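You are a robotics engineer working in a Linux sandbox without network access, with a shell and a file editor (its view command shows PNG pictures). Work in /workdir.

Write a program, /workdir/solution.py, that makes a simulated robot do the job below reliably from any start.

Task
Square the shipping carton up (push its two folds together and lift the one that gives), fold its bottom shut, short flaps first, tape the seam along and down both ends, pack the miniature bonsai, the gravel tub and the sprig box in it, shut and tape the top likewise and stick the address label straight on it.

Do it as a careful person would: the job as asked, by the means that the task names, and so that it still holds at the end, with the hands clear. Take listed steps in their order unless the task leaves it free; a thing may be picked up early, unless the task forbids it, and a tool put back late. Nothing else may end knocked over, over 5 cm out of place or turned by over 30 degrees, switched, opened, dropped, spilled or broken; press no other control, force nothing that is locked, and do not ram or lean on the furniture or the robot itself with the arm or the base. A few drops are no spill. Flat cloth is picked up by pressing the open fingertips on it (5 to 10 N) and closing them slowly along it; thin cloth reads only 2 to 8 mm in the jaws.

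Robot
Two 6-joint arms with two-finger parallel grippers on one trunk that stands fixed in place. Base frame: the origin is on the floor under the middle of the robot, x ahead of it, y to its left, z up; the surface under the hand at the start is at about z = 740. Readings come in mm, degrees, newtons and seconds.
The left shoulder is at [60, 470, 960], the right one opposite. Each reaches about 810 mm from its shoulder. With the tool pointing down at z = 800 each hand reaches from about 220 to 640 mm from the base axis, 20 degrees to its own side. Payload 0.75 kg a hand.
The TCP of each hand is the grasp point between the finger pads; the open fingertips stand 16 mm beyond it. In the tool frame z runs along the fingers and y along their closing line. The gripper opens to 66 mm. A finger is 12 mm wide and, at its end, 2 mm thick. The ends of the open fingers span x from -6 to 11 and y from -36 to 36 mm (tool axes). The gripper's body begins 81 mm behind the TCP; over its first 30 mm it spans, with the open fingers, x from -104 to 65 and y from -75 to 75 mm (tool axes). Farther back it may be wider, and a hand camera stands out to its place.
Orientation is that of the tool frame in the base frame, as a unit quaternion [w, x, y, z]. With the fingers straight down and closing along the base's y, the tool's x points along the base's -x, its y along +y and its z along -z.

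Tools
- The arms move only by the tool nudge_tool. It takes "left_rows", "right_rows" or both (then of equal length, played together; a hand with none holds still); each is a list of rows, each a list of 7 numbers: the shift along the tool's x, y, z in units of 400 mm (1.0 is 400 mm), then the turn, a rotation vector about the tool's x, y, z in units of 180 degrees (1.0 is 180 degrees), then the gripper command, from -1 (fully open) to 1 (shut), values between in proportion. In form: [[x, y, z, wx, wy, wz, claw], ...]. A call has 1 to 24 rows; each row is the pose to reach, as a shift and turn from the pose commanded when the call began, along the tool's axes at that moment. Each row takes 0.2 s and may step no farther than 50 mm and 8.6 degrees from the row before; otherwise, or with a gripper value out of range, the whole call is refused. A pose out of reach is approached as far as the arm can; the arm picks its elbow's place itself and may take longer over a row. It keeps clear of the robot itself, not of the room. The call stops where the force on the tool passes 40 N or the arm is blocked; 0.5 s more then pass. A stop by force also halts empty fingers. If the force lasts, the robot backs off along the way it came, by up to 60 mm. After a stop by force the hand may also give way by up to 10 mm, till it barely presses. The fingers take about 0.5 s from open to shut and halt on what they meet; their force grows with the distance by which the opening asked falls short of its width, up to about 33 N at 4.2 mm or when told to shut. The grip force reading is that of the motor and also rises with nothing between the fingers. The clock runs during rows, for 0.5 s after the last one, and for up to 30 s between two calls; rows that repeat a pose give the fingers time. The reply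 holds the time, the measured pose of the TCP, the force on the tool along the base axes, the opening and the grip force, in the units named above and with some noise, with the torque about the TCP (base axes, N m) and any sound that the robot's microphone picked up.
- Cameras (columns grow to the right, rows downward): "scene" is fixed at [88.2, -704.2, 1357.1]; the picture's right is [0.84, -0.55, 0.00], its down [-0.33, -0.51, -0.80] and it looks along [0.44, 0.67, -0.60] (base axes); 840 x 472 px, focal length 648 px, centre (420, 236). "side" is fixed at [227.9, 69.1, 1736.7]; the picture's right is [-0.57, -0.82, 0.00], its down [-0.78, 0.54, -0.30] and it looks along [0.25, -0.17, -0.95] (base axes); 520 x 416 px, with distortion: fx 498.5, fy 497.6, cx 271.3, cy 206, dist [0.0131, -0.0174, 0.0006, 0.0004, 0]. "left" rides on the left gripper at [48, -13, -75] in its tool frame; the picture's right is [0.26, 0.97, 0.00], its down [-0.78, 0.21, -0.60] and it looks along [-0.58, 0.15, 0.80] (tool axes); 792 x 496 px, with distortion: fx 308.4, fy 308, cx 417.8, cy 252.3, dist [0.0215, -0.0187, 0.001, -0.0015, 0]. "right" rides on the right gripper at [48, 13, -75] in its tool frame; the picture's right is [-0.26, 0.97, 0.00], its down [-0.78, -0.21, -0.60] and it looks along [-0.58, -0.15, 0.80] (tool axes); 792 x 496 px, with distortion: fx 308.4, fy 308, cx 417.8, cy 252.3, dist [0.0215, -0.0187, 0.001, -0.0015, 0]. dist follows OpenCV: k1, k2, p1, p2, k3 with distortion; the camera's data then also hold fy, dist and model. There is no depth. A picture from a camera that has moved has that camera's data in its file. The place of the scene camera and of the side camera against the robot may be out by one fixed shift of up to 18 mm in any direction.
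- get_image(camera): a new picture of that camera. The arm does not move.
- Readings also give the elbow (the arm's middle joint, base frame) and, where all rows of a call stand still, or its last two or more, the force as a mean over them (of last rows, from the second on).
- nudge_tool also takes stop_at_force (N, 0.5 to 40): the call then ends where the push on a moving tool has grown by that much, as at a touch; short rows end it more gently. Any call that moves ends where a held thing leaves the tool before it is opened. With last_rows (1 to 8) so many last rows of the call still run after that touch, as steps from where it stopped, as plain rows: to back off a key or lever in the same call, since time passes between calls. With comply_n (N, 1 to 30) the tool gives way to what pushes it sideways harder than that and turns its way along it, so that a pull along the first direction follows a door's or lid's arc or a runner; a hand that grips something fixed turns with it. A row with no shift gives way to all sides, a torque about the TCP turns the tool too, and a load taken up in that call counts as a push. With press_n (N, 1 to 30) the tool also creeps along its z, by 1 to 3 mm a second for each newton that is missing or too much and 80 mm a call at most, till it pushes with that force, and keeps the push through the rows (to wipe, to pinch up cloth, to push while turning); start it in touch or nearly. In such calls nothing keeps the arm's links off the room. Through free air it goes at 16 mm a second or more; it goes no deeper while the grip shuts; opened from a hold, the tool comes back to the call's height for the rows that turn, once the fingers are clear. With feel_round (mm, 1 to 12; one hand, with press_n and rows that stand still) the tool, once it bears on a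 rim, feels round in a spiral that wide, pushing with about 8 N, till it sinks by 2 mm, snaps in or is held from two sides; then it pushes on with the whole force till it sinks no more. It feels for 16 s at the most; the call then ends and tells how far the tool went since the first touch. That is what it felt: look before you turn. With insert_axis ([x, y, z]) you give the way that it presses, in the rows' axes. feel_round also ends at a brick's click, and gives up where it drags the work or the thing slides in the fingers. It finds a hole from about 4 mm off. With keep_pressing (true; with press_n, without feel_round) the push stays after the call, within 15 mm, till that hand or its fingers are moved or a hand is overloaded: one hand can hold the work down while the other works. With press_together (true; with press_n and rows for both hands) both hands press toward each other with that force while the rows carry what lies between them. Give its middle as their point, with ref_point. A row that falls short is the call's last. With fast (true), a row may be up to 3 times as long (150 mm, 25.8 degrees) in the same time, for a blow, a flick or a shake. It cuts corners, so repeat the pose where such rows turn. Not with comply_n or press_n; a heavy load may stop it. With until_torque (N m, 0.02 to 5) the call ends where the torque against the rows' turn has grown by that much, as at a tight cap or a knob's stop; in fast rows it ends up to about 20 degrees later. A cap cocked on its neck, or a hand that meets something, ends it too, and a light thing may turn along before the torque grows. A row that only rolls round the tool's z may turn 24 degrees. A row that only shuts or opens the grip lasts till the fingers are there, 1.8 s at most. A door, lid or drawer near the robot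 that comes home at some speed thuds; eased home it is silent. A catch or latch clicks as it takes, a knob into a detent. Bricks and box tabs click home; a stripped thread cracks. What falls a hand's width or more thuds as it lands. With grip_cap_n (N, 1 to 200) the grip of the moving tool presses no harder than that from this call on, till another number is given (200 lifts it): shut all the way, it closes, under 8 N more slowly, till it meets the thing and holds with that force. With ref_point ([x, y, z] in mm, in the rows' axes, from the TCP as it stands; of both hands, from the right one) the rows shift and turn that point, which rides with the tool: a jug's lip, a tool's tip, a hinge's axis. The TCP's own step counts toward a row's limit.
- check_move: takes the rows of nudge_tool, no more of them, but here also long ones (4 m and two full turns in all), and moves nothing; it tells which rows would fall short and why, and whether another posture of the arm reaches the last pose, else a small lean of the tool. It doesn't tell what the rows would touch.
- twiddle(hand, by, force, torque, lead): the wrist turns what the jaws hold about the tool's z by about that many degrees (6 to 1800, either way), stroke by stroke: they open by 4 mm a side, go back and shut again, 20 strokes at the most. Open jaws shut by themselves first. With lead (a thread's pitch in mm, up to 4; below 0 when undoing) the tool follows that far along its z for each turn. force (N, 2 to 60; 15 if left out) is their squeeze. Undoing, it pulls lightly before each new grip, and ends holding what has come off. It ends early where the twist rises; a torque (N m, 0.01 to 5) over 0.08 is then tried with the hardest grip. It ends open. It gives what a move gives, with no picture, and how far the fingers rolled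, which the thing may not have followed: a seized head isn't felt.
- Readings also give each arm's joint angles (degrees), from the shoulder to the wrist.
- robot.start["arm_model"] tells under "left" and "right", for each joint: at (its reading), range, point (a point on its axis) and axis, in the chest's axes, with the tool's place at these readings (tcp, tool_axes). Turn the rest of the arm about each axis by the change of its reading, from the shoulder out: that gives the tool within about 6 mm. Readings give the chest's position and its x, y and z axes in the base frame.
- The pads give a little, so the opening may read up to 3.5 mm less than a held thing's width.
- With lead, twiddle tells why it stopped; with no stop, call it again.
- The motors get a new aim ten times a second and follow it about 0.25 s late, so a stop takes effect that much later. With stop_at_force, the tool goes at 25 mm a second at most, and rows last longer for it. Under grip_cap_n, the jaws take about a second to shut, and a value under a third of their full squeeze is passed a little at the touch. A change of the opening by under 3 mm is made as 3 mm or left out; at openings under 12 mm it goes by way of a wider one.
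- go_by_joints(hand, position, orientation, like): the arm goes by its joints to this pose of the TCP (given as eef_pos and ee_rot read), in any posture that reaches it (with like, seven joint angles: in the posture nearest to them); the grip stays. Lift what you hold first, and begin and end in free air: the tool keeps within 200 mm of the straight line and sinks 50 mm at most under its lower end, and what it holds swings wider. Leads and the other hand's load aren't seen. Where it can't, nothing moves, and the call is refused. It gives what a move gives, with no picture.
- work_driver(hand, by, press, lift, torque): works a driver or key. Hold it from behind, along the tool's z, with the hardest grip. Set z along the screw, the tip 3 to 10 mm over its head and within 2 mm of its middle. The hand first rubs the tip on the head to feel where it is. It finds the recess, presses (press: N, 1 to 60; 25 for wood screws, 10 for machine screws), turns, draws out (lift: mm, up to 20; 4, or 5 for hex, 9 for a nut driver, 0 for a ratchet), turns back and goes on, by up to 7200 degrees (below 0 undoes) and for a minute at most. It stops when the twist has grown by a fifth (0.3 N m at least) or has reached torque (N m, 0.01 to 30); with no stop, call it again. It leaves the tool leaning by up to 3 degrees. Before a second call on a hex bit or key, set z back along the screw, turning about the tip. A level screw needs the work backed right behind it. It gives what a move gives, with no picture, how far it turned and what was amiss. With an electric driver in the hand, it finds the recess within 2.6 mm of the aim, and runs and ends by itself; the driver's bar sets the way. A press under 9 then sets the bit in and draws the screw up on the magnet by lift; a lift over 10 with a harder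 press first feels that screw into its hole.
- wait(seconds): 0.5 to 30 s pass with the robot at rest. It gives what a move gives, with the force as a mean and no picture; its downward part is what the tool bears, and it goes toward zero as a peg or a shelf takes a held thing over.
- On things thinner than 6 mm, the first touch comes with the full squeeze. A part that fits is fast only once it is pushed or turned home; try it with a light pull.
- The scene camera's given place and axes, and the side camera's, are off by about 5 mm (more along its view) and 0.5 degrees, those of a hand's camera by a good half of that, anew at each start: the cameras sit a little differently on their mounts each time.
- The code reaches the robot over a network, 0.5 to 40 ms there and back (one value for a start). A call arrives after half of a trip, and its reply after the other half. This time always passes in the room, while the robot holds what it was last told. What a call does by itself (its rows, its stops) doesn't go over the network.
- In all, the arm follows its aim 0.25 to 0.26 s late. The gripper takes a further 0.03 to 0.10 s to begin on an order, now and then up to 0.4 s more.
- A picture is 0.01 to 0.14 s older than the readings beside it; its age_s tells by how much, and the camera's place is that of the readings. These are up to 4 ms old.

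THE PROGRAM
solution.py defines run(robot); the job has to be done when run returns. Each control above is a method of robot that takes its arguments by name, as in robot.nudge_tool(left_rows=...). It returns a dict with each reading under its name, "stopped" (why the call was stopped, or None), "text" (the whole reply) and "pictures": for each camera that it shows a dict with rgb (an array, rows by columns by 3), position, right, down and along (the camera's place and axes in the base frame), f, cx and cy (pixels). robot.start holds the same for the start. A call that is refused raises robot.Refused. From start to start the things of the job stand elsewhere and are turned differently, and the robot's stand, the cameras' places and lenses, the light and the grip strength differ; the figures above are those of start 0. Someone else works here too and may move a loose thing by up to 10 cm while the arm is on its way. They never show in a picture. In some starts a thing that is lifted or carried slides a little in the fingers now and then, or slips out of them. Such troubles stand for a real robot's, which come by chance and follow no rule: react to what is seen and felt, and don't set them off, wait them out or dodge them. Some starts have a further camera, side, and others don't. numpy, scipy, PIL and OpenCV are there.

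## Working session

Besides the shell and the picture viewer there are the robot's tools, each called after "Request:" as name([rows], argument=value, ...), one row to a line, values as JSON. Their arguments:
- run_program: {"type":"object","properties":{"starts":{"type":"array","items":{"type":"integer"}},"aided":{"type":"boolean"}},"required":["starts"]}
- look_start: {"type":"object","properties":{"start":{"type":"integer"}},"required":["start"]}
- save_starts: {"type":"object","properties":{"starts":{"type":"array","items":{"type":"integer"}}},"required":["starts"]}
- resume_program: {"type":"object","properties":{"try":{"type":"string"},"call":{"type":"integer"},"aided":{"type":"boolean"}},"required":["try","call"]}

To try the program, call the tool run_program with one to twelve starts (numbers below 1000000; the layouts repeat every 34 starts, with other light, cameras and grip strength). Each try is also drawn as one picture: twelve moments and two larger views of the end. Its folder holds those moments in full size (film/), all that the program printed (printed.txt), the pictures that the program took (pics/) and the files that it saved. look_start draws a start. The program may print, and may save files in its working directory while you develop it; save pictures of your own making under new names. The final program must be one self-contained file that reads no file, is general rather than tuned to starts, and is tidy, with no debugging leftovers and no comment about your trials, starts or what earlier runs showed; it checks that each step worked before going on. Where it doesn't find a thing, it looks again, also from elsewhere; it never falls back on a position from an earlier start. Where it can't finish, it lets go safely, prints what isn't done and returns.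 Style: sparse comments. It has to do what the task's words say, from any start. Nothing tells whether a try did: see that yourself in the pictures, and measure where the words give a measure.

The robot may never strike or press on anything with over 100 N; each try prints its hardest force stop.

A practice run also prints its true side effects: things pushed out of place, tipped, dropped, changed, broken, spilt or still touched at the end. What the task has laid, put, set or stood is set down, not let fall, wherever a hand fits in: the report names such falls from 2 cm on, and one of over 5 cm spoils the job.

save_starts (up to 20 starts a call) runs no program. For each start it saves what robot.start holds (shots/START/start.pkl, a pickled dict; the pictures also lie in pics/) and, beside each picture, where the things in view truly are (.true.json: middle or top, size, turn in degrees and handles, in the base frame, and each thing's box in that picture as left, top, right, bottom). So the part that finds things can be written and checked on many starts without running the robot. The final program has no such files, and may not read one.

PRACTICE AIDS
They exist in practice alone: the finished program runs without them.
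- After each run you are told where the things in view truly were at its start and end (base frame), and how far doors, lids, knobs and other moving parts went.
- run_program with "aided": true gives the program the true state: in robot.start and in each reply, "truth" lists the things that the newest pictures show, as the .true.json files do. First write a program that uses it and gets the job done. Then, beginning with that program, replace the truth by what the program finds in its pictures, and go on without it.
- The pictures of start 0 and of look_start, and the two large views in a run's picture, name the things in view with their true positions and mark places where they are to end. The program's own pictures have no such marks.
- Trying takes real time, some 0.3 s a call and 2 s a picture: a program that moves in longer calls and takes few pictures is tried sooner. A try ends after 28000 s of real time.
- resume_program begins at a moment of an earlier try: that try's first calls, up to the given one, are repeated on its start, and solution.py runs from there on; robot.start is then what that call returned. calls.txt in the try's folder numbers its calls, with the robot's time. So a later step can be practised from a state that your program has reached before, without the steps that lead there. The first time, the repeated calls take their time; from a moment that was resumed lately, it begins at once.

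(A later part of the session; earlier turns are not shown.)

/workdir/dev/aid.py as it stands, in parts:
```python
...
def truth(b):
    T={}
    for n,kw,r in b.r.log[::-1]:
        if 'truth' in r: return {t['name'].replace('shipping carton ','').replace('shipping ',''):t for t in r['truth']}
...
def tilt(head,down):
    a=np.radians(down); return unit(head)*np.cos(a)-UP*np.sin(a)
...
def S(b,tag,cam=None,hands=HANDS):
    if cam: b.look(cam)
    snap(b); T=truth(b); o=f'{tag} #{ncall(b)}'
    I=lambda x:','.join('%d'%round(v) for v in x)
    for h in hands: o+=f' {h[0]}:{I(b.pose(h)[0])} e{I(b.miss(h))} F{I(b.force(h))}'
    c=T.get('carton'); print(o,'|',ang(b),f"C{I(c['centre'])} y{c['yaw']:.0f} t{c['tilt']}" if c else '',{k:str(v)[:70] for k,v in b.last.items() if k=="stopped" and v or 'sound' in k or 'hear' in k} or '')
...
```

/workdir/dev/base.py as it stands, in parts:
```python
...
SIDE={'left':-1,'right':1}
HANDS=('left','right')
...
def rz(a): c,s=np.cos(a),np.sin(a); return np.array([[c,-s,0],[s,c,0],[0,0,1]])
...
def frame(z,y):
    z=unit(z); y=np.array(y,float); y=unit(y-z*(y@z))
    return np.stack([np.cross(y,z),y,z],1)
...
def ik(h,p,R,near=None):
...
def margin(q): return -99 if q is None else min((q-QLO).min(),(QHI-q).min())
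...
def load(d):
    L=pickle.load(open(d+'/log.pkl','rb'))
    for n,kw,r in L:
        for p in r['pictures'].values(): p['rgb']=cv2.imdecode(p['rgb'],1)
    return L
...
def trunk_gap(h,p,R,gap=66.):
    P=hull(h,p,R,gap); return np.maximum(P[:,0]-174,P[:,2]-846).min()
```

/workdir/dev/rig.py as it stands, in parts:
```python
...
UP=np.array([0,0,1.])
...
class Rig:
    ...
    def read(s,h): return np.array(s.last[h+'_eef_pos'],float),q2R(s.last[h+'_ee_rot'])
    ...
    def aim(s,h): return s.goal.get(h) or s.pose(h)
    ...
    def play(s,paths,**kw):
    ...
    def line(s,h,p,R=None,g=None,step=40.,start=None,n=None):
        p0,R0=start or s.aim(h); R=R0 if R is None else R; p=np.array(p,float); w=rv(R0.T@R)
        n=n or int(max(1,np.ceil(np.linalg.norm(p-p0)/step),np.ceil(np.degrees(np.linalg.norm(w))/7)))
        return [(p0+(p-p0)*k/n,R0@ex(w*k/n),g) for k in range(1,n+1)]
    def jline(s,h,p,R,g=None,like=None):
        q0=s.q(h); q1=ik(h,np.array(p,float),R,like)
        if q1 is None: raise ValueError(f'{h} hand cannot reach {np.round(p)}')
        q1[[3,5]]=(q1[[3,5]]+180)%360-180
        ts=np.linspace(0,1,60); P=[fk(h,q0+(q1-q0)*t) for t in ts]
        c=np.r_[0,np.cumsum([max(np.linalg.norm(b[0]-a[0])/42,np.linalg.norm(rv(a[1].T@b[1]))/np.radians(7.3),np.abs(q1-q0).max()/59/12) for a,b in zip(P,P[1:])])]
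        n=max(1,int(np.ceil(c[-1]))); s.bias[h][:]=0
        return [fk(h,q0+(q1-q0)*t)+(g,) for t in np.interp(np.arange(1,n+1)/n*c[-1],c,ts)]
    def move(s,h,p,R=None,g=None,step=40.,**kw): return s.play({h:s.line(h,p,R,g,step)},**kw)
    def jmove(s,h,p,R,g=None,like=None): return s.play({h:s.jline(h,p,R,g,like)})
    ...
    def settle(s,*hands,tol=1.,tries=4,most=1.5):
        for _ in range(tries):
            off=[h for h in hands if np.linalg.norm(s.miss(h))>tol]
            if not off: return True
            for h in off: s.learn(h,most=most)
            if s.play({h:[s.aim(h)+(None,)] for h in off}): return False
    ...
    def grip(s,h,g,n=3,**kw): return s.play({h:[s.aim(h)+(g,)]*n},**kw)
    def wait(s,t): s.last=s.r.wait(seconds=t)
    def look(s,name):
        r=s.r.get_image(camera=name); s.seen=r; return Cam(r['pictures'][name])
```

```bash
cd /workdir && ls runs/043*/ runs/043*/film; python3 -c "
import json
T=json.load(open('shots/7/pics/000_scene.true.json'))
print(json.dumps(T)[:5000])
"
```

```text
runs/043_start7/:
calls.txt
film
film.png
log.pkl
out.txt
pics
printed.txt
solution.py
state.pkl

runs/043_start7/film:
00_71s.png
01_75s.png
02_83s.png
03_94s.png
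04_100s.png
05_102s.png
06_109s.png
07_109s.png
08_112s.png
09_119s.png
10_120s.png
11_122s.png
{"time_s": 0.0, "things": [{"name": "shipping carton", "centre": [450.0, -55.0, 742.0], "size": [220.0, 111.0, 4.0], "yaw": -90.0, "tilt": 0, "foot_top_z": [740.0, 743.0], "box": [345, 236, 435, 289]}, {"name": "miniature bonsai", "centre": [456.0, 315.0, 783.0], "size": [54.0, 54.0, 86.0], "yaw": -162.0, "tilt": 0, "foot_top_z": [740.0, 826.0], "box": [240, 342, 279, 384]}, {"name": "shipping carton inside", "top": [400.0, -55.0, 818.0], "size": [208.0, 138.0], "yaw": -90.0}, {"name": "gravel tub", "centre": [312.0, 283.0, 771.0], "size": [52.0, 52.0, 62.0], "yaw": 174.0, "tilt": 0, "foot_top_z": [740.0, 802.0], "box": [315, 382, 350, 423]}, {"name": "sprig box", "centre": [315.0, 152.0, 757.0], "size": [90.0, 50.0, 35.0], "yaw": -12.0, "tilt": 0, "foot_top_z": [740.0, 775.0], "box": [358, 317, 410, 377]}, {"name": "address label", "centre": [555.0, 220.0, 815.0], "size": [76.0, 114.0, 0.0], "yaw": -90.0, "tilt": 0, "foot_top_z": [814.0, 816.0], "box": [221, 264, 295, 316]}, {"name": "shipping carton front bottom flap", "centre": [356.0, -55.0, 742.0], "handles": [[326.0, -19.0, 742.0]], "moves": "turns", "axis": [0.0, 1.0, 0.0], "pivot": [394.0, -55.0, 742.0], "now": 0.0, "shut_open": [90.0, 0.0], "box": [388, 236, 482, 310]}, {"name": "shipping carton left bottom flap", "centre": [360.0, -20.0, 748.0], "handles": [[330.0, -44.0, 749.0]], "moves": "turns", "axis": [0.0, -1.0, 0.03], "pivot": [398.0, -20.0, 748.0], "now": 0.0, "shut_open": [90.0, 0.0], "box": [386, 236, 461, 308]}, {"name": "shipping carton back bottom flap", "centre": [356.0, -205.0, 751.0], "handles": [[326.0, -241.0, 751.0]], "moves": "turns", "axis": [0.0, -1.0, 0.0], "pivot": [394.0, -205.0, 751.0], "now":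 0.0, "shut_open": [90.0, 0.0], "box": [435, 173, 522, 255]}, {"name": "shipping carton left wall", "centre": [450.0, -20.0, 748.0], "moves": "turns", "axis": [-1.0, 0.0, 0.0], "pivot": [450.0, -95.0, 749.0], "now": 2.0, "shut_open": [90.0, 0.0], "box": [346, 209, 433, 287]}, {"name": "shipping carton back wall", "centre": [450.0, -205.0, 751.0], "moves": "turns", "axis": [-1.0, 0.0, 0.0], "pivot": [450.0, -315.0, 749.0], "now": 178.0, "shut_open": [90.0, 0.0], "box": [393, 152, 495, 236]}, {"name": "label feeder", "centre": [581.0, 220.0, 777.0], "size": [120.0, 118.0, 75.0], "yaw": -90.0, "tilt": 0, "foot_top_z": [740.0, 815.0], "box": [220, 244, 298, 330]}, {"name": "shipping carton left top flap", "centre": [540.0, -20.0, 748.0], "handles": [[570.0, -20.0, 748.0]], "moves": "turns", "axis": [0.0, 1.0, -0.03], "pivot": [502.0, -20.0, 748.0], "now": 0.0, "shut_open": [90.0, 0.0], "box": [321, 192, 393, 256]}, {"name": "shipping carton front top flap", "centre": [544.0, -55.0, 742.0], "handles": [[574.0, -55.0, 742.0]], "moves": "turns", "axis": [0.0, -1.0, 0.0], "pivot": [506.0, -55.0, 742.0], "now": 0.0, "shut_open": [90.0, 0.0], "box": [320, 191, 393, 256]}, {"name": "shipping carton back top flap", "centre": [544.0, -205.0, 751.0], "handles": [[574.0, -205.0, 751.0]], "moves": "turns", "axis": [0.0, 1.0, 0.0], "pivot": [506.0, -205.0, 751.0], "now": 0.0, "shut_open": [90.0, 0.0], "box": [368, 134, 447, 207]}, {"name": "red tape gun", "centre": [464.0, -456.0, 769.0], "size": [307.0, 125.0, 58.0], "yaw": 10.0, "tilt": 0, "foot_top_z": [740.0, 798.0], "handles": [[375.0, -489.0, 769.0]], "box": [461, 85, 571, 142]}]}
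```

```bash
cd /workdir && ls runs/043_start7/pics | tail -5; cat runs/043_start7/printed.txt | tail -30; python3 - <<'E'
import sys; sys.path.insert(0,'dev')
from base import *
L=load('runs/043_start7')
for t in L[-1][2]['truth']:
    print({k:v for k,v in t.items() if k!='box'})
E
```

```text
126_scene.png
128_scene.json
128_scene.png
130_scene.json
130_scene.png
{'name': 'shipping carton', 'centre': [294.0, -7.0, 871.0], 'size': [220.0, 111.0, 4.0], 'yaw': -94.0, 'tilt': 90, 'foot_top_z': [816.0, 927.0]}
{'name': 'miniature bonsai', 'centre': [456.0, 315.0, 783.0], 'size': [54.0, 54.0, 86.0], 'yaw': -162.0, 'tilt': 0, 'foot_top_z': [740.0, 826.0]}
{'name': 'shipping carton inside', 'top': [371.0, -12.0, 921.0], 'size': [208.0, 138.0], 'yaw': -94.0}
{'name': 'gravel tub', 'centre': [312.0, 283.0, 771.0], 'size': [52.0, 52.0, 62.0], 'yaw': 174.0, 'tilt': 0, 'foot_top_z': [740.0, 802.0]}
{'name': 'sprig box', 'centre': [266.0, 163.0, 757.0], 'size': [90.0, 50.0, 35.0], 'yaw': -20.0, 'tilt': 0, 'foot_top_z': [740.0, 775.0]}
{'name': 'address label', 'centre': [555.0, 220.0, 815.0], 'size': [76.0, 114.0, 0.0], 'yaw': -90.0, 'tilt': 0, 'foot_top_z': [814.0, 816.0]}
{'name': 'shipping carton back bottom flap', 'centre': [449.0, -6.0, 965.0], 'handles': [[447.0, -42.0, 995.0]], 'moves': 'turns', 'axis': [-0.07, -1.0, 0.0], 'pivot': [448.0, -6.0, 927.0], 'now': -1.4, 'shut_open': [90.0, 0.0]}
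{'name': 'shipping carton right bottom flap', 'centre': [363.0, -119.0, 961.0], 'handles': [[339.0, -120.0, 991.0]], 'moves': 'turns', 'axis': [-1.0, -0.01, 0.0], 'pivot': [363.0, -118.0, 923.0], 'now': -1.4, 'shut_open': [90.0, 0.0]}
{'name': 'shipping carton front bottom flap', 'centre': [293.0, -7.0, 965.0], 'handles': [[295.0, 29.0, 995.0]], 'moves': 'turns', 'axis': [0.07, 1.0, 0.0], 'pivot': [294.0, -7.0, 927.0], 'now': -1.3, 'shut_open': [90.0, 0.0]}
{'name': 'shipping carton left bottom flap', 'centre': [379.0, 105.0, 961.0], 'handles': [[403.0, 105.0, 991.0]], 'moves': 'turns', 'axis': [1.0, 0.01, 0.0], 'pivot': [379.0, 105.0, 923.0], 'now': 0.0, 'shut_open': [90.0, 0.0]}
{'name': 'shipping carton back wall', 'centre': [448.0, -6.0, 871.0], 'moves': 'turns', 'axis': [0.0, 0.0, 1.0], 'pivot': [438.0, -116.0, 871.0], 'now': 85.6, 'shut_open': [90.0, 0.0]}
{'name': 'shipping carton right wall', 'centre': [363.0, -118.0, 871.0], 'moves': 'turns', 'axis': [0.0, 0.0, 1.0], 'pivot': [288.0, -117.0, 871.0], 'now': 94.4, 'shut_open': [90.0, 0.0]}
{'name': 'shipping carton left wall', 'centre': [379.0, 105.0, 871.0], 'moves': 'turns', 'axis': [0.0, 0.0, 1.0], 'pivot': [454.0, 104.0, 871.0], 'now': 94.4, 'shut_open': [90.0, 0.0]}
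{'name': 'shipping carton back top flap', 'centre': [447.0, -6.0, 778.0], 'handles': [[446.0, -6.0, 748.0]], 'moves': 'turns', 'axis': [0.07, 1.0, 0.0], 'pivot': [448.0, -6.0, 816.0], 'now': 1.6, 'shut_open': [90.0, 0.0]}
{'name': 'shipping carton right top flap', 'centre': [363.0, -118.0, 782.0], 'handles': [[363.0, -118.0, 752.0]], 'moves': 'turns', 'axis': [1.0, 0.01, 0.0], 'pivot': [363.0, -118.0, 820.0], 'now': 0.1, 'shut_open': [90.0, 0.0]}
{'name': 'shipping carton left top flap', 'centre': [379.0, 105.0, 782.0], 'handles': [[379.0, 105.0, 752.0]], 'moves': 'turns', 'axis': [-1.0, -0.01, 0.0], 'pivot': [379.0, 105.0, 820.0], 'now': -0.1, 'shut_open': [90.0, 0.0]}
```

View /workdir/runs/043_start7/film/11_122s.png

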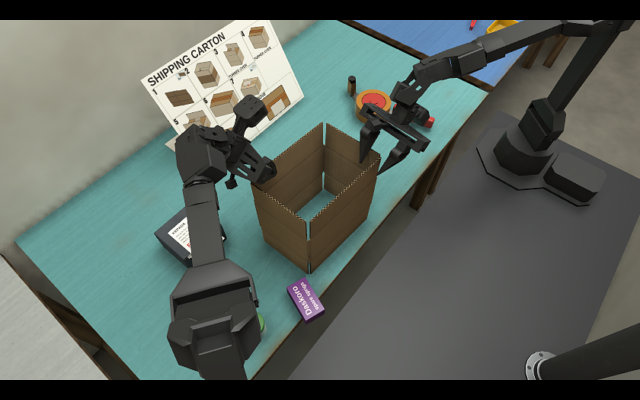

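```bash
cd /workdir && ls runs | tr '\n' ' '; ls runs/009*/pics | grep png | tr '\n' ' '; ls tmp/*.png | tr '\n' ' '; cat dev/x_gun.py
```

```text
003_start0 004_start1 004_start7 005_start7 006_start7 007_start7 008_start7 009_start7 010_start7 011_start7 012_start7 013_start7 014_start7 015_start7 016_start7 017_start7 018_start7 019_start7 020_start7 021_start7 022_start7 023_start7 024_start7 025_start7 026_start7 027_start7 028_start7 029_start7 030_start7 031_start7 032_start7 033_start7 034_start7 035_start7 036_start7 037_start7 038_start7 039_start7 040_start7 041_start7 042_start7 043_start7 000_left.png 000_right.png 000_scene.png 000_side.png 013_right.png 019_right.png 021_right.png 024_left.png 026_left.png 033_left.png 040_left.png 042_left.png 045_left.png 047_left.png 049_left.png 052_left.png 054_left.png 056_left.png 057_scene.png tmp/m.png tmp/m1.png tmp/m2.png tmp/m3.png G_=['red tape gun']
BETA=np.radians(55)
GP=np.array([-50,-17,-3.]); GR=frame([np.cos(BETA),0,-np.sin(BETA)],[0,1,0]); ROL=np.array([144,-50,0.])
def gunpose(roller,P,phi):
    f=np.radians(phi); a=-(P*np.cos(f)+UP*np.sin(f)); bb=-P*np.sin(f)+UP*np.cos(f); G=np.stack([a,bb,np.cross(a,bb)],1)
    return np.array(roller)+G@(GP-ROL),G@GR
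def main(b):
    global GR,GP
    b.dq={h:np.array(v) for h,v in DQ[7].items()}
    G0=rz(np.radians(10)); C=np.array([464,-456,769.]); p=C+G0@GP; R=G0@frame(-UP,[0,1,0])
    b.jmove('right',p+UP*120,R,66); b.move('right',p+UP*40); b.settle({'right':(p+UP*40,R)}); b.move('right',p,step=15); b.settle({'right':(p,R)})
    b.grip('right',0,5); b.look('right'); show(b,'grip',['right'],G_)
    for k in(100,160,220,280):
        b.move('right',p+UP*k,step=15); show(b,f'up{k}',['right'],G_)
    t=truth(b)['red tape gun']; G=rz(np.radians(t['yaw']))@ry(np.radians(t['tilt'])); p,R=b.pose('right'); GP=G.T@(p-t['centre']); GR=G.T@R; print(GP,GR); b.look('right')
    P=np.array([-1.,0,0]); r0=np.array([500,-200,850.])
    b.jmove('right',*gunpose(r0,P,90)); b.look('right'); show(b,'yaw',['right'],G_)
    for eye in([440,-20,900],[340,-50,900]):
        b.jmove('left',*camlook('left',np.array(eye)+[0,60,30.],r0+UP*30)); b.look('left')
    b.jmove('left',*camlook('left',np.array([380,60,930.]),[470,-200,770]))
    r0[2]=790; b.move('right',*gunpose(r0,P,70)); b.settle({'right':gunpose(r0,P,70)}); b.look('left'); show(b,'low',['right'],G_)
    for z in(775,768,763,758,753):
        r0[2]=z; b.move('right',*gunpose(r0,P,70),step=5); show(b,f'z{z}',['right'],G_)
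    b.look('left')
    for k in range(4):
        r0+=P*30; b.move('right',*gunpose(r0,P,70),step=5); b.look('left'); show(b,'pull',['right'],G_)
    for k in range(3):
        r0+=UP*20; b.move('right',*gunpose(r0,P,70),step=5); b.look('left'); show(b,'lift',['right'],G_)
    b.look('scene')
```

```bash
cd /workdir && ./mo 013_right,024_left,026_left,033_left 2 700 - - 009_start7
```

```text
/workdir/runs/009_start7 4 (876, 1400, 3)
```

View /workdir/tmp/m.png

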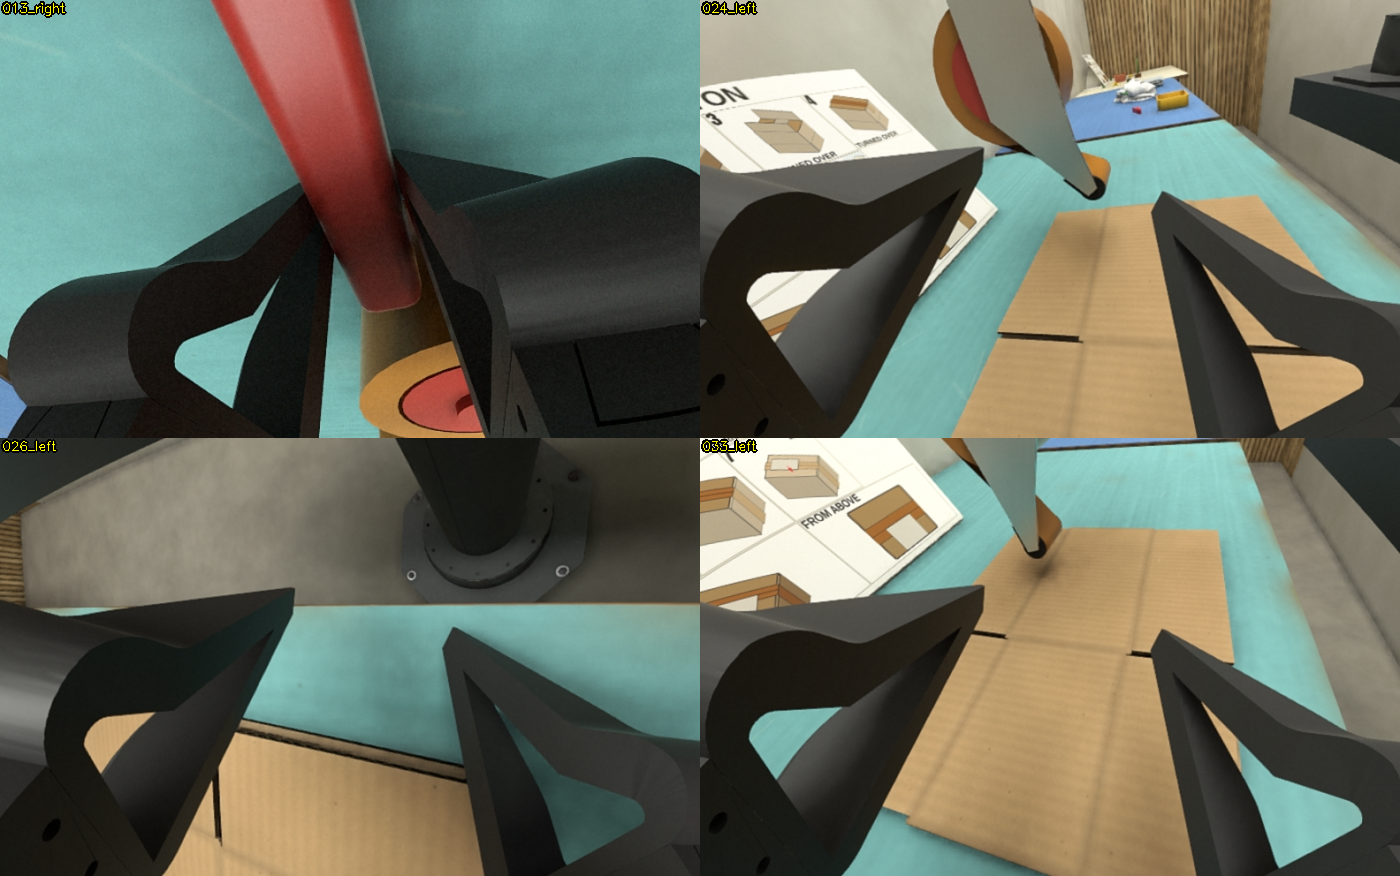

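```bash
cd /workdir && cat > dev/geo.py <<'E'
def hand_dist(h,p,R,gap,P,fingers=True):
    x,y,z=((P-p)@R).T
    def box(x0,x1,y0,y1,z0,z1):
        e=np.stack([np.maximum(x0-x,x-x1),np.maximum(y0-y,y-y1),np.maximum(z0-z,z-z1)])
        return np.linalg.norm(np.maximum(e,0),axis=0)+np.minimum(e.max(0),0)
    c=13*SIDE[h]; D=[box(-32,32,-75,75,-95,-75),box(-38,30,-35,35,-215,-85),box(-110,-38,-25,25,-130,-97),box(32,65,c-22,c+22,-100,-72)]
    if fingers:
        k=np.clip(16-z,0,64); D.append(box(-6-.3*k,6+.3*k,-99,99,-75,16)*0+np.max([.96*(np.abs(x)-6-.3*k),gap/2-np.abs(y),.94*(np.abs(y)-gap/2-2-.36*k),z-16,-75-z],0))
    return np.min(D,0).min()
def sheet(o,a,b,n=9.):
    s=np.linspace(0,1,int(np.linalg.norm(a)/n)+2); t=np.linspace(0,1,int(np.linalg.norm(b)/n)+2)
    return (o+s[:,None,None]*a+t[None,:,None]*b).reshape(-1,3)
class Box:
    def __init__(s,c,head,mid):
        s.c=np.array([c[0],c[1],mid],float); a=np.radians(head); s.d=np.array([np.cos(a),np.sin(a),0]); s.v=np.cross(UP,s.d); s.head=head
    def at(s,u,v,z): return s.c+s.d*u+s.v*v+UP*z
    def side(s,k):
        return {'l':(-s.d,111.8,51.8,143),'r':(s.d,111.8,51.8,143),'f':(-s.v,76.8,55.7,215),'k':(s.v,76.8,55.7,215)}[k]
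    def flap(s,k,deg,r,off=0.,along=0.):
        o,w,z,_=s.side(k); a=np.radians(deg); t=s.v if k in 'lr' else s.d
        return s.c+o*w+UP*z+r*(UP*np.cos(a)-o*np.sin(a))+off*(o*np.cos(a)+UP*np.sin(a))+t*along
    def flap_pts(s,k,deg):
        w=s.side(k)[3]; o=s.flap(k,deg,0,0,-w/2); return sheet(o,s.flap(k,deg,76.3,0,-w/2)-o,s.flap(k,deg,0,0,w/2)-o)
    def wall_pts(s,k):
        w=s.side(k)[3]+7; o=s.flap(k,0,0,0,-w/2); return sheet(o,-UP*111,s.flap(k,0,0,0,w/2)-o)
def orient(head,down,roll):
    z=tilt([np.cos(np.radians(head)),np.sin(np.radians(head)),0],down); return frame(z,[-np.sin(np.radians(head)),np.cos(np.radians(head)),0])@rz(np.radians(roll))
def reach_margin(h,path):
    q=ik(h,*path[0][:2]); m=99
    for p,R,*_ in path:
        q=ik(h,np.array(p,float),R,q) if q is not None else None
        if q is None: return -99
        m=min(m,margin(q),abs(q[4])-12,trunk_gap(h,p,R),(q[2]-2)*0+(592-np.linalg.norm(p-R[:,2]*199.6-[60,-470*SIDE[h],960]))*.7)
    return m
E
cat > tmp/pl1.py <<'E'
import sys; 
for f in('base','rig','aid','geo'): exec(open(f'/workdir/dev/{f}.py').read())
import itertools
for c,hd in(((400,-70),-40),((400,-100),-55),((385,-10),-90)):
  B=Box(c,hd,871.5); print('box',c,hd)
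  for h,k,al in(('left','l',range(0,141,20)),('right','r',range(0,141,20)),('left','k',range(0,91,15)),('right','f',range(0,91,15))):
    fixed=np.vstack([B.wall_pts(w) for w in 'lrfk']+([B.flap_pts(w,0) for w in 'fk'] if k in 'lr' else [B.flap_pts(w,90) for w in 'lr']))
    F={a:B.flap_pts(k,a) for a in al}; res=[]
    for head,down,roll,along in itertools.product(range(-180,180,15),(30,40,50,60,70),range(-180,180,30),(0,)):
        R=orient(head,down,roll); P=[(B.flap(k,a,50,5,along)-R[:,2]*16,R) for a in al]
        m=reach_margin(h,P[::2])
        if m<10: continue
        cl=min(hand_dist(h,p,R,0,fixed) for p,R in P[::-1][:4])
        if cl<5: continue
        fl=min(hand_dist(h,p,R,0,F[a]) for a,(p,R) in zip(al,P))
        res.append((min(m,cl*1.5,(fl+2)*8),head-hd,down,roll,m,cl,fl))
    res.sort(reverse=True); print(h,k); print(np.array(res[:5]))
E
python3 tmp/pl1.py
```

```text
box (400, -70) -40
left l
[]
right r
[]
left k
[[  29.6  -50.    50.   -30.    29.6   20.3    2.4]
 [  28.4  -50.    50.    60.    29.6   18.9    1.8]
 [  28.4  -50.    50.  -120.    29.6   18.9    1.8]
 [  27.6  -35.    50.   -30.    27.6   19.1    2.4]
 [  27.1  -50.    50.   -90.    29.6   18.1    1.5]]
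right f
[[  34.8   85.    70.    90.    39.3   25.9    2.3]
 [  34.8   85.    70.   -90.    39.3   25.9    2.3]
 [  32.2   55.    60.    60.    36.1   21.5    2.5]
 [  32.2   55.    60.  -120.    36.1   21.5    2.5]
 [  30.9  115.    60.   120.    30.9   23.6    2.7]]
box (400, -100) -55
left l
[]
right r
[]
left k
[[  19.6  -35.    40.  -180.    19.6   14.     1.8]
 [  19.3  -35.    40.   -60.    19.6   12.9    1.8]
 [  19.2  -35.    40.   150.    19.6   12.8    2.3]
 [  19.2  -35.    40.   -30.    19.6   12.8    2.3]
 [  18.3  -35.    40.     0.    19.6   12.2    1.8]]
right f
[[  34.8   85.    70.    90.    39.3   25.9    2.3]
 [  34.8   85.    70.   -90.    39.3   25.9    2.3]
 [  33.1   70.    60.    60.    33.8   22.     2.6]
 [  33.1   70.    60.  -120.    33.8   22.     2.6]
 [  32.2   55.    60.    60.    39.7   21.5    2.5]]
box (385, -10) -90
left l
[]
right r
[]
left k
[[  -3.8   90.    40.     0.    22.7   13.    -2.5]
 [  -3.8   90.    40.  -180.    22.7   21.8   -2.5]
 [  -4.    90.    30.  -180.    30.8   17.3   -2.5]
 [  -9.4  -15.    40.  -180.    12.9   15.1   -3.2]
 [  -9.4  -15.    40.     0.    12.9   15.1   -3.2]]
right f
[[  36.8   90.    60.   -90.    39.1   26.7    2.6]
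 [  36.4   90.    50.     0.    40.1   25.9    2.5]
 [  36.4   90.    50.  -180.    40.1   25.9    2.5]
 [  35.7   90.    50.   -90.    40.1   23.8    2.6]
 [  34.2  120.    60.   -60.    35.8   22.8    2.6]]
```

```bash
cd /workdir && cat > tmp/pl1.py <<'E'
import sys; 
for f in('base','rig','aid','geo'): exec(open(f'/workdir/dev/{f}.py').read())
import itertools
for c,hd in(((400,-70),-40),((400,-100),-55),((385,-10),-90)):
  B=Box(c,hd,871.5); print('box',c,hd)
  for h,k,al in(('left','l',range(0,141,20)),('right','r',range(0,141,20))):
    fixed=np.vstack([B.flap_pts(w,0) for w in 'fk'])
    F={a:B.flap_pts(k,a) for a in al}; res=[]
    for head,(d0,d1),roll in itertools.product(range(-180,180,15),((40,60),(50,70),(60,70),(60,80),(50,60),(50,80)),range(-180,180,30)):
        P=[]
        for a in al: R=orient(head,d0+(d1-d0)*a/140,roll); P.append((B.flap(k,a,52,5)-R[:,2]*16,R))
        m=reach_margin(h,P[::-2])
        if m<10: continue
        cl=min(hand_dist(h,p,R,0,fixed) for p,R in P[::-1][:4])
        if cl<3: continue
        fl=min(hand_dist(h,p,R,0,F[a]) for a,(p,R) in zip(al,P))
        res.append((min(m,cl*1.5,(fl+2)*8),head-hd,d0,d1,roll,m,cl,fl))
    res.sort(reverse=True); print(h,k); print(np.array(res[:5]))
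E
python3 tmp/pl1.py
```

```text
box (400, -70) -40
left l
[[  10.5   10.    60.    80.  -120.    11.2    7.     1.7]
 [   1.8   -5.    60.    70.  -120.    30.2    3.5   -1.8]
 [   1.8   -5.    50.    70.  -120.    22.4    5.9   -1.8]
 [ -35.1   -5.    50.    60.    90.    25.2    7.1   -6.4]
 [ -35.1   -5.    40.    60.    90.    14.6    7.3   -6.4]]
right r
[[  5.3 145.   60.   80.   90.   34.1   3.5  -0.1]
 [-57.3 160.   50.   60.  120.   21.6   3.8  -9.2]
 [-57.3 160.   40.   60.  120.   24.5   4.9  -9.2]]
box (400, -100) -55
left l
[[  10.5   10.    60.    80.  -120.    13.5    7.     1.7]
 [  10.5   10.    50.    80.  -120.    15.1    7.     1.7]
 [   1.8   -5.    60.    70.  -120.    33.7    3.5   -1.8]
 [   1.8   -5.    50.    70.  -120.    24.9    5.9   -1.8]
 [  -7.5   10.    60.    70.  -120.    31.6   10.3   -2.9]]
right r
[[ 12.4 175.   50.   80.  120.   38.1   8.3   1.9]
 [ 10.4 175.   60.   80.  120.   39.1   6.9   1.9]
 [  6.8 175.   60.   70.  120.   38.9  11.   -1.2]
 [  6.8 175.   50.   70.  120.   37.8  11.   -1.2]
 [  5.3 145.   60.   80.   90.   43.5   3.5  -0.1]]
box (385, -10) -90
left l
[[   7.1    0.    60.    70.  -120.    42.5   11.    -1.1]
 [   7.1    0.    50.    70.  -120.    41.2   11.6   -1.1]
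 [   6.7   30.    60.    80.   -90.    36.7    4.5    0.8]
 [   3.7   15.    60.    70.  -120.    37.2    5.3   -1.5]
 [   3.7   15.    50.    70.  -120.    30.1    6.6   -1.5]]
right r
[[  7.1 180.   60.   70.  120.   41.4  11.   -1.1]
 [  7.1 180.   50.   70.  120.   41.4  11.6  -1.1]
 [  6.7 150.   60.   80.   90.   36.    4.5   0.8]
 [  3.7 165.   60.   70.  120.   36.    5.3  -1.5]
 [  3.7 165.   50.   70.  120.   30.5   6.6  -1.5]]
```

```bash
cd /workdir && sed -i "s#'dev/rig.py','dev/aid.py'\]#'dev/rig.py','dev/aid.py','dev/geo.py']#" mk && cat >> dev/geo.py <<'E'
def tbox(b):
    T=truth(b); t=T['carton']; a=np.radians(t['yaw']); v=np.array([-np.sin(a),np.cos(a),0]); c=np.array(t['centre'],float)
    if 'carton inside' in T and np.dot(np.array(T['carton inside']['top'])-c,v)<0: a+=np.pi; v=-v
    return Box(c+v*76.8,np.degrees(a),c[2]+.5)
def tip(p,R): return p-R[:,2]*16
E
cat > dev/x_fold.py <<'E'
def main(b):
    b.look('scene'); B=tbox(b); pl,RL=b.aim('left'); pr,RR=b.aim('right')
    b.play({'right':b.line('right',pr-RR[:,2]*60+UP*40),'left':[(pl,RL,0)]*4}); b.jmove('right',np.array([330,-330,1050.]),orient(40,60,0),0)
    N=Box((400,-95),-52,B.c[2]); M=rz(np.radians(N.head-B.head)); b.move('left',pl+UP*14); p=N.c+M@(pl-B.c)
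    b.move('left',p+UP*14,M@RL,step=20); b.move('left',p,step=5); b.grip('left',44); S(b,'placed','scene')
    b.move('left',p-(M@RL)[:,2]*45+UP*30,g=44); B=tbox(b); print(B.c,B.head)
    def short(h,a,off=5):
        R=orient(B.head+(0 if h=='left' else 177),52+22*a/135,-120 if h=='left' else 120); return tip(B.flap(h[0],a,44,off),R),R,0
    b.play({h:b.jline(h,short(h,0,25)[0]+UP*60,short(h,0)[1],0) for h in HANDS})
    b.play({h:b.line(h,short(h,0,25)[0]) for h in HANDS}); b.settle(*HANDS); S(b,'set','scene')
    for a0,a1 in((0,45),(45,90),(90,120),(120,142)):
        b.play({h:[short(h,a) for a in np.linspace(a0,a1,6)] for h in HANDS}); S(b,f'a{a1}','scene')
    b.wait(2); b.play({h:[short(h,a) for a in np.linspace(142,60,6)] for h in HANDS})
    b.play({h:b.line(h,b.aim(h)[0]+UP*70) for h in HANDS}); S(b,'short','scene')
E
./mk dev/x_fold.py 043 111
```

```text
dry ok, calls 28
```

Request:
resume_program(try="043_start7", call=111, aided=true)

```text
start 7: the program ran to its end; ended at 151 s after 25 calls; force stops 0; side effects: none; picture: runs/044_start7/film.png
truly, at the start (base frame, mm): shipping carton middle [450.0, -55.0, 742.0], turned -90.0 degrees; miniature bonsai middle [456.0, 315.0, 783.0], turned -162.0 degrees; shipping carton inside top [400.0, -55.0, 818.0], turned -90.0 degrees; gravel tub middle [312.0, 283.0, 771.0], turned 174.0 degrees; sprig box middle [315.0, 152.0, 757.0], turned -12.0 degrees; address label middle [555.0, 220.0, 815.0], turned -90.0 degrees; shipping carton front bottom flap middle [356.0, -55.0, 742.0], turned to 0.0 degrees (shut 90.0, open 0.0); shipping carton left bottom flap middle [360.0, -20.0, 748.0], turned to 0.0 degrees (shut 90.0, open 0.0); shipping carton back bottom flap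 middle [356.0, -205.0, 751.0], turned to 0.0 degrees (shut 90.0, open 0.0); shipping carton left wall middle [450.0, -20.0, 748.0], turned to 2.0 degrees (shut 90.0, open 0.0); shipping carton back wall middle [450.0, -205.0, 751.0], turned to 178.0 degrees (shut 90.0, open 0.0); label feeder middle [581.0, 220.0, 777.0], turned -90.0 degrees; shipping carton left top flap middle [540.0, -20.0, 748.0], turned to 0.0 degrees (shut 90.0, open 0.0); shipping carton front top flap middle [544.0, -55.0, 742.0], turned to 0.0 degrees (shut 90.0, open 0.0); shipping carton back top flap middle [544.0, -205.0, 751.0], turned to 0.0 degrees (shut 90.0, open 0.0); red tape gun middle [464.0, -456.0, 769.0], turned 10.0 degrees
truly, at the end (base frame, mm): shipping carton middle [333.0, -139.0, 871.0], turned -19.0 degrees; miniature bonsai middle [456.0, 315.0, 783.0], turned -162.0 degrees; shipping carton inside top [357.0, -66.0, 921.0], turned -19.0 degrees; gravel tub middle [312.0, 283.0, 771.0], turned 174.0 degrees; sprig box middle [266.0, 163.0, 757.0], turned -20.0 degrees; address label middle [555.0, 220.0, 815.0], turned -90.0 degrees; shipping carton left bottom flap middle [288.0, -56.0, 961.0], turned to 1.4 degrees (shut 90.0, open 0.0); shipping carton right bottom flap middle [497.0, -128.0, 961.0], turned to 1.3 degrees (shut 90.0, open 0.0); shipping carton front bottom flap middle [332.0, -140.0, 965.0], turned to -1.1 degrees (shut 90.0, open 0.0); shipping carton back bottom flap middle [453.0, -44.0, 965.0], turned to -0.6 degrees (shut 90.0, open 0.0); shipping carton left wall middle [287.0, -55.0, 871.0], turned to 56.2 degrees (shut 90.0, open 0.0); shipping carton right wall middle [498.0, -128.0, 871.0], turned to 56.2 degrees (shut 90.0, open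 0.0); shipping carton back wall middle [453.0, -44.0, 871.0], turned to 123.8 degrees (shut 90.0, open 0.0); shipping carton left top flap middle [287.0, -55.0, 782.0], turned to -0.1 degrees (shut 90.0, open 0.0); shipping carton right top flap middle [498.0, -128.0, 782.0], turned to 0.1 degrees (shut 90.0, open 0.0); shipping carton front top flap middle [333.0, -139.0, 778.0], turned to 0.1 degrees (shut 90.0, open 0.0)
truly, parts that move: shipping carton front bottom flap turns from 90 (shut) to 0 (open) degrees: 0 at the start, -4.4 to 0.3 on the way, -1.1 at the end; shipping carton left bottom flap turns from 90 (shut) to 0 (open) degrees: 0 at the start, 0 to 4 on the way, 1.4 at the end; shipping carton back bottom flap turns from 90 (shut) to 0 (open) degrees: 0 at the start, -3.9 to 0 on the way, -0.6 at the end; shipping carton left wall turns from 90 (shut) to 0 (open) degrees: 2 at the start, 2 to 135 on the way, 56.2 at the end; shipping carton back wall turns from 90 (shut) to 0 (open) degrees: 178 at the start, 45 to 178 on the way, 123.8 at the end; shipping carton left top flap turns from 90 (shut) to 0 (open) degrees: 0 at the start, -0.1 to 0 on the way, -0.1 at the end; shipping carton front top flap turns from 90 (shut) to 0 (open) degrees: 0 at the start, 0 to 1.4 on the way, 0.1 at the end; shipping carton back top flap turns from 90 (shut) to 0 (open) degrees: 0 at the start, -1.9 to 1.8 on the way, 0.8 at the end
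```

```bash
cd /workdir && ./last; ./mo scene 4 400 250,0,700,330 1:
```

```text
/workdir/runs/044_start7
placed #119 l:426,17,992 e0,1,-1 F-1,1,0 r:330,-330,1050 e0,0,0 F2,1,2 | kb-1.4 kt0.9 fb-1.3 ft1.4 lt-0.1 lw87.6 rb-1.5 rw87.6 C326,-128,871 y-53 t90 
[387.3 -81.8 871.5] -53.0
set #124 l:300,36,979 e1,0,-1 F1,-2,2 r:475,-199,979 e0,0,-1 F0,0,2 | kb-1.4 fb-1.3 ft1.4 lt-0.1 lw87.6 rb-1.5 rt0.1 rw87.6 C326,-128,871 y-53 t90 
a45 #126 l:331,-9,974 e-1,-1,2 F-5,6,1 r:447,-162,972 e4,-6,0 F7,1,1 | kb-1.5 kt0.5 fb-1.3 lb3.1 lt-0.1 lw47.5 rb4.8 rt0.1 rw47.5 C286,-125,871 y-28 t90 
a90 #128 l:340,-33,974 e-3,-10,31 F-8,9,14 r:438,-149,945 e6,-8,2 F2,-3,3 | kb-1.1 kt-1.9 fb-2.2 lb4.0 lt-0.1 lw28.8 rb2.9 rt0.1 rw28.8 C291,-106,871 y-23 t90 
a120 #130 l:341,-22,925 e0,-1,4 F-1,3,1 r:435,-146,922 e2,-3,1 F1,-1,2 | kb-1.0 kt-0.1 fb-1.3 lb1.8 lt-0.1 lw29.2 rb2.5 rt0.1 rw29.2 C302,-110,871 y-16 t90 
a142 #132 l:338,-16,918 e2,-2,11 F1,-2,10 r:439,-148,915 e1,2,8 F0,-1,11 | kb-0.9 kt1.0 fb-1.3 lb1.1 lt-0.1 lw30.7 rb2.7 rt0.1 rw30.7 C304,-112,871 y-15 t90 
short #136 l:336,-12,1030 e-1,3,-3 F0,1,-2 r:437,-150,1032 e-1,-1,-2 F1,-1,0 | kb-0.6 fb-1.1 ft0.1 lb1.4 lt-0.1 lw56.2 rb1.3 rt0.1 rw56.2 C333,-139,871 y-19 t90 
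/workdir/runs/044_start7 8 (586, 1600, 3)
```

View /workdir/tmp/m.png

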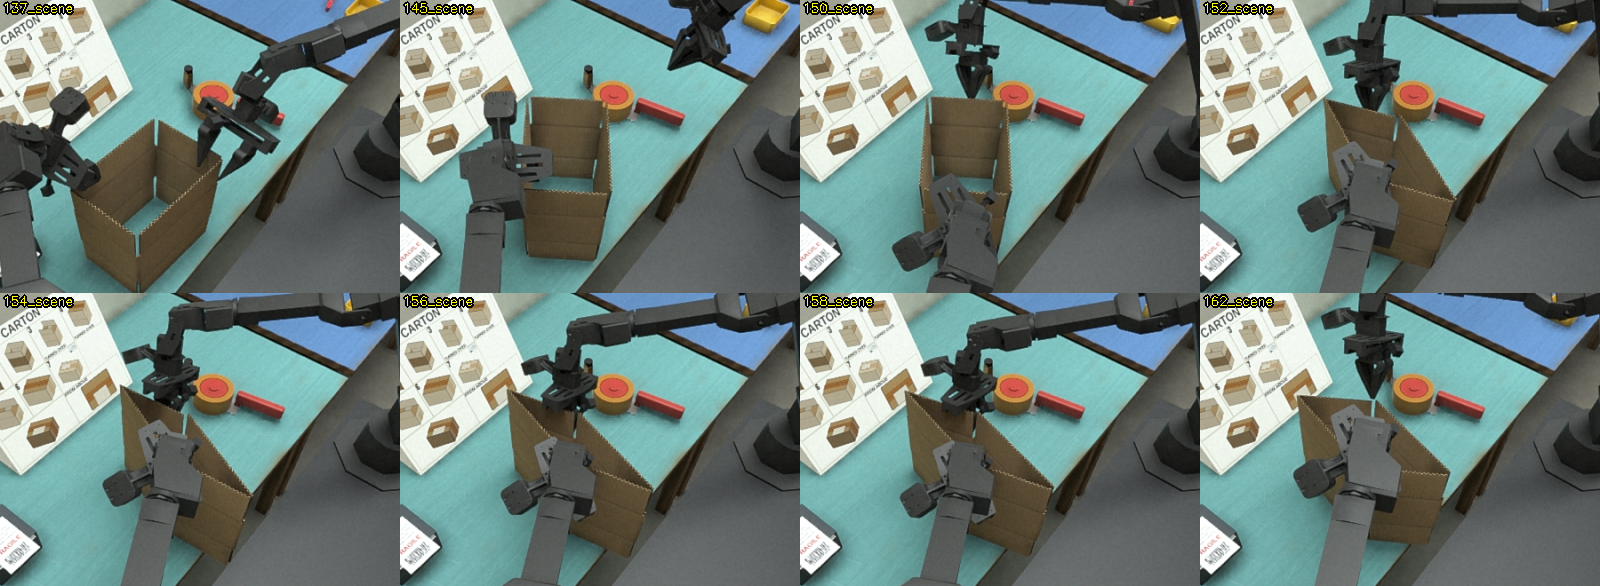

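```bash
cd /workdir; cat > dev/x_t.py <<'E'
def main(b):
    b.look('scene'); B=tbox(b); P={h:b.aim(h) for h in HANDS}
    for s in (12,17,20,23,26,29,32,36):
        b.play({h:b.line(h,P[h][0]+B.d*s*-SIDE[h],step=3) for h in HANDS}); S(b,f's{s}','scene')
        if s in(17,29): b.look('left'); b.look('right')
E
./mk dev/x_t.py 044 124
```

```text
dry ok, calls 21
```

Request:
resume_program(try="044_start7", call=124, aided=true)

```text
start 7: the program ran to its end; ended at 146 s after 21 calls; force stops 0; side effects: post carton left bottom is still touched; post carton right bottom is still touched; picture: runs/045_start7/film.png
truly, at the start (base frame, mm): shipping carton middle [450.0, -55.0, 742.0], turned -90.0 degrees; miniature bonsai middle [456.0, 315.0, 783.0], turned -162.0 degrees; shipping carton inside top [400.0, -55.0, 818.0], turned -90.0 degrees; gravel tub middle [312.0, 283.0, 771.0], turned 174.0 degrees; sprig box middle [315.0, 152.0, 757.0], turned -12.0 degrees; address label middle [555.0, 220.0, 815.0], turned -90.0 degrees; shipping carton front bottom flap middle [356.0, -55.0, 742.0], turned to 0.0 degrees (shut 90.0, open 0.0); shipping carton left bottom flap middle [360.0, -20.0, 748.0], turned to 0.0 degrees (shut 90.0, open 0.0); shipping carton back bottom flap middle [356.0, -205.0, 751.0], turned to 0.0 degrees (shut 90.0, open 0.0); shipping carton left wall middle [450.0, -20.0, 748.0], turned to 2.0 degrees (shut 90.0, open 0.0); shipping carton back wall middle [450.0, -205.0, 751.0], turned to 178.0 degrees (shut 90.0, open 0.0); label feeder middle [581.0, 220.0, 777.0], turned -90.0 degrees; shipping carton left top flap middle [540.0, -20.0, 748.0], turned to 0.0 degrees (shut 90.0, open 0.0);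 shipping carton front top flap middle [544.0, -55.0, 742.0], turned to 0.0 degrees (shut 90.0, open 0.0); shipping carton back top flap middle [544.0, -205.0, 751.0], turned to 0.0 degrees (shut 90.0, open 0.0); red tape gun middle [464.0, -456.0, 769.0], turned 10.0 degrees
truly, at the end (base frame, mm): shipping carton middle [320.0, -131.0, 871.0], turned -49.0 degrees; miniature bonsai middle [456.0, 315.0, 783.0], turned -162.0 degrees; shipping carton inside top [378.0, -81.0, 921.0], turned -49.0 degrees; gravel tub middle [312.0, 283.0, 771.0], turned 174.0 degrees; sprig box middle [266.0, 163.0, 757.0], turned -20.0 degrees; address label middle [555.0, 220.0, 815.0], turned -90.0 degrees; shipping carton left bottom flap middle [316.0, -13.0, 961.0], turned to 9.6 degrees (shut 90.0, open 0.0); shipping carton right bottom flap middle [456.0, -171.0, 961.0], turned to 10.2 degrees (shut 90.0, open 0.0); shipping carton left wall middle [313.0, -8.0, 871.0], turned to 79.3 degrees (shut 90.0, open 0.0); shipping carton right wall middle [460.0, -177.0, 871.0], turned to 79.3 degrees (shut 90.0, open 0.0); shipping carton back bottom flap middle [453.0, -52.0, 965.0], turned to -1.4 degrees (shut 90.0, open 0.0); shipping carton front bottom flap middle [320.0, -132.0, 965.0], turned to -1.3 degrees (shut 90.0, open 0.0); shipping carton back wall middle [452.0, -53.0, 871.0], turned to 100.7 degrees (shut 90.0, open 0.0); shipping carton left top flap middle [313.0, -8.0, 782.0], turned to -0.1 degrees (shut 90.0, open 0.0); shipping carton right top flap middle [459.0, -177.0, 782.0], turned to 0.1 degrees (shut 90.0, open 0.0); shipping carton front top flap middle [321.0, -131.0, 778.0], turned to 1.4 degrees (shut 90.0, open 0.0)
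truly, parts that move: shipping carton front bottom flap turns from 90 (shut) to 0 (open) degrees: 0 at the start, -1.3 to 0 on the way, -1.3 at the end; shipping carton left bottom flap turns from 90 (shut) to 0 (open) degrees: 0 at the start, 0 to 9.6 on the way, 9.6 at the end; shipping carton back bottom flap turns from 90 (shut) to 0 (open) degrees: 0 at the start, -3.4 to 0 on the way, -1.4 at the end; shipping carton left wall turns from 90 (shut) to 0 (open) degrees: 2 at the start, 2 to 94.4 on the way, 79.3 at the end; shipping carton back wall turns from 90 (shut) to 0 (open) degrees: 178 at the start, 85.6 to 178 on the way, 100.7 at the end; shipping carton left top flap turns from 90 (shut) to 0 (open) degrees: 0 at the start, -0.1 to 0 on the way, -0.1 at the end; shipping carton front top flap turns from 90 (shut) to 0 (open) degrees: 0 at the start, 0 to 1.4 on the way, 1.4 at the end; shipping carton back top flap turns from 90 (shut) to 0 (open) degrees: 0 at the start, 0 to 1.6 on the way, 0.9 at the end
```

```bash
cd /workdir && ./last; ./mo left,right 2 600 - -4:
```

```text
/workdir/runs/045_start7
s12 #127 l:305,27,978 e-1,1,-2 F-2,6,-1 r:468,-190,979 e0,0,-1 F6,3,0 | kb-1.4 fb-1.3 ft1.4 lt-0.1 lw87.6 rb-1.5 rt0.1 rw87.6 C326,-128,871 y-53 t90 
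s17 #129 l:308,23,979 e-1,1,-1 F-2,4,-1 r:466,-186,978 e1,-1,-2 F7,2,0 | kb-1.4 fb-1.3 ft1.4 lt-0.1 lw87.6 rb-1.5 rt0.1 rw87.6 C326,-128,871 y-53 t90 
s20 #133 l:310,20,979 e-2,1,-1 F-3,4,-1 r:465,-186,978 e2,-2,-2 F7,1,1 | kb-1.4 fb-1.3 ft1.4 lt-0.1 lw87.4 rb-0.2 rt0.1 rw87.4 C326,-128,871 y-53 t90 
s23 #135 l:311,18,979 e-2,1,-1 F-4,6,0 r:464,-184,978 e3,-4,-2 F7,1,0 | kb-1.4 fb-1.3 ft1.4 lb2.7 lt-0.1 lw87.2 rb1.5 rt0.1 rw87.2 C326,-128,871 y-53 t90 
s26 #137 l:312,16,979 e-3,1,-1 F-4,7,0 r:464,-184,978 e4,-5,-2 F9,2,1 | kb-1.4 fb-1.3 ft1.4 lb4.3 lt-0.1 lw86.6 rb3.1 rt0.1 rw86.6 C326,-128,871 y-53 t90 
s29 #139 l:314,13,978 e-3,1,-2 F-4,6,0 r:463,-183,978 e6,-7,-2 F8,2,-1 | kb-1.4 fb-1.3 ft1.4 lb6.1 lt-0.1 lw85.2 rb5.5 rt0.1 rw85.2 C326,-128,871 y-53 t90 
s32 #143 l:315,11,978 e-3,1,-2 F-4,7,-1 r:463,-183,978 e7,-10,-2 F8,0,0 | kb-1.4 fb-1.3 ft1.4 lb7.7 lt-0.1 lw84.0 rb7.4 rt0.1 rw84.0 C326,-128,871 y-53 t90 
s36 #145 l:317,8,978 e-4,2,-2 F-4,8,0 r:461,-181,979 e8,-11,-1 F9,-1,1 | kb-1.4 fb-1.3 ft1.4 lb9.6 lt-0.1 lw79.3 rb10.2 rt0.1 rw79.3 C320,-131,871 y-49 t90 
/workdir/runs/045_start7 4 (750, 1200, 3)
```

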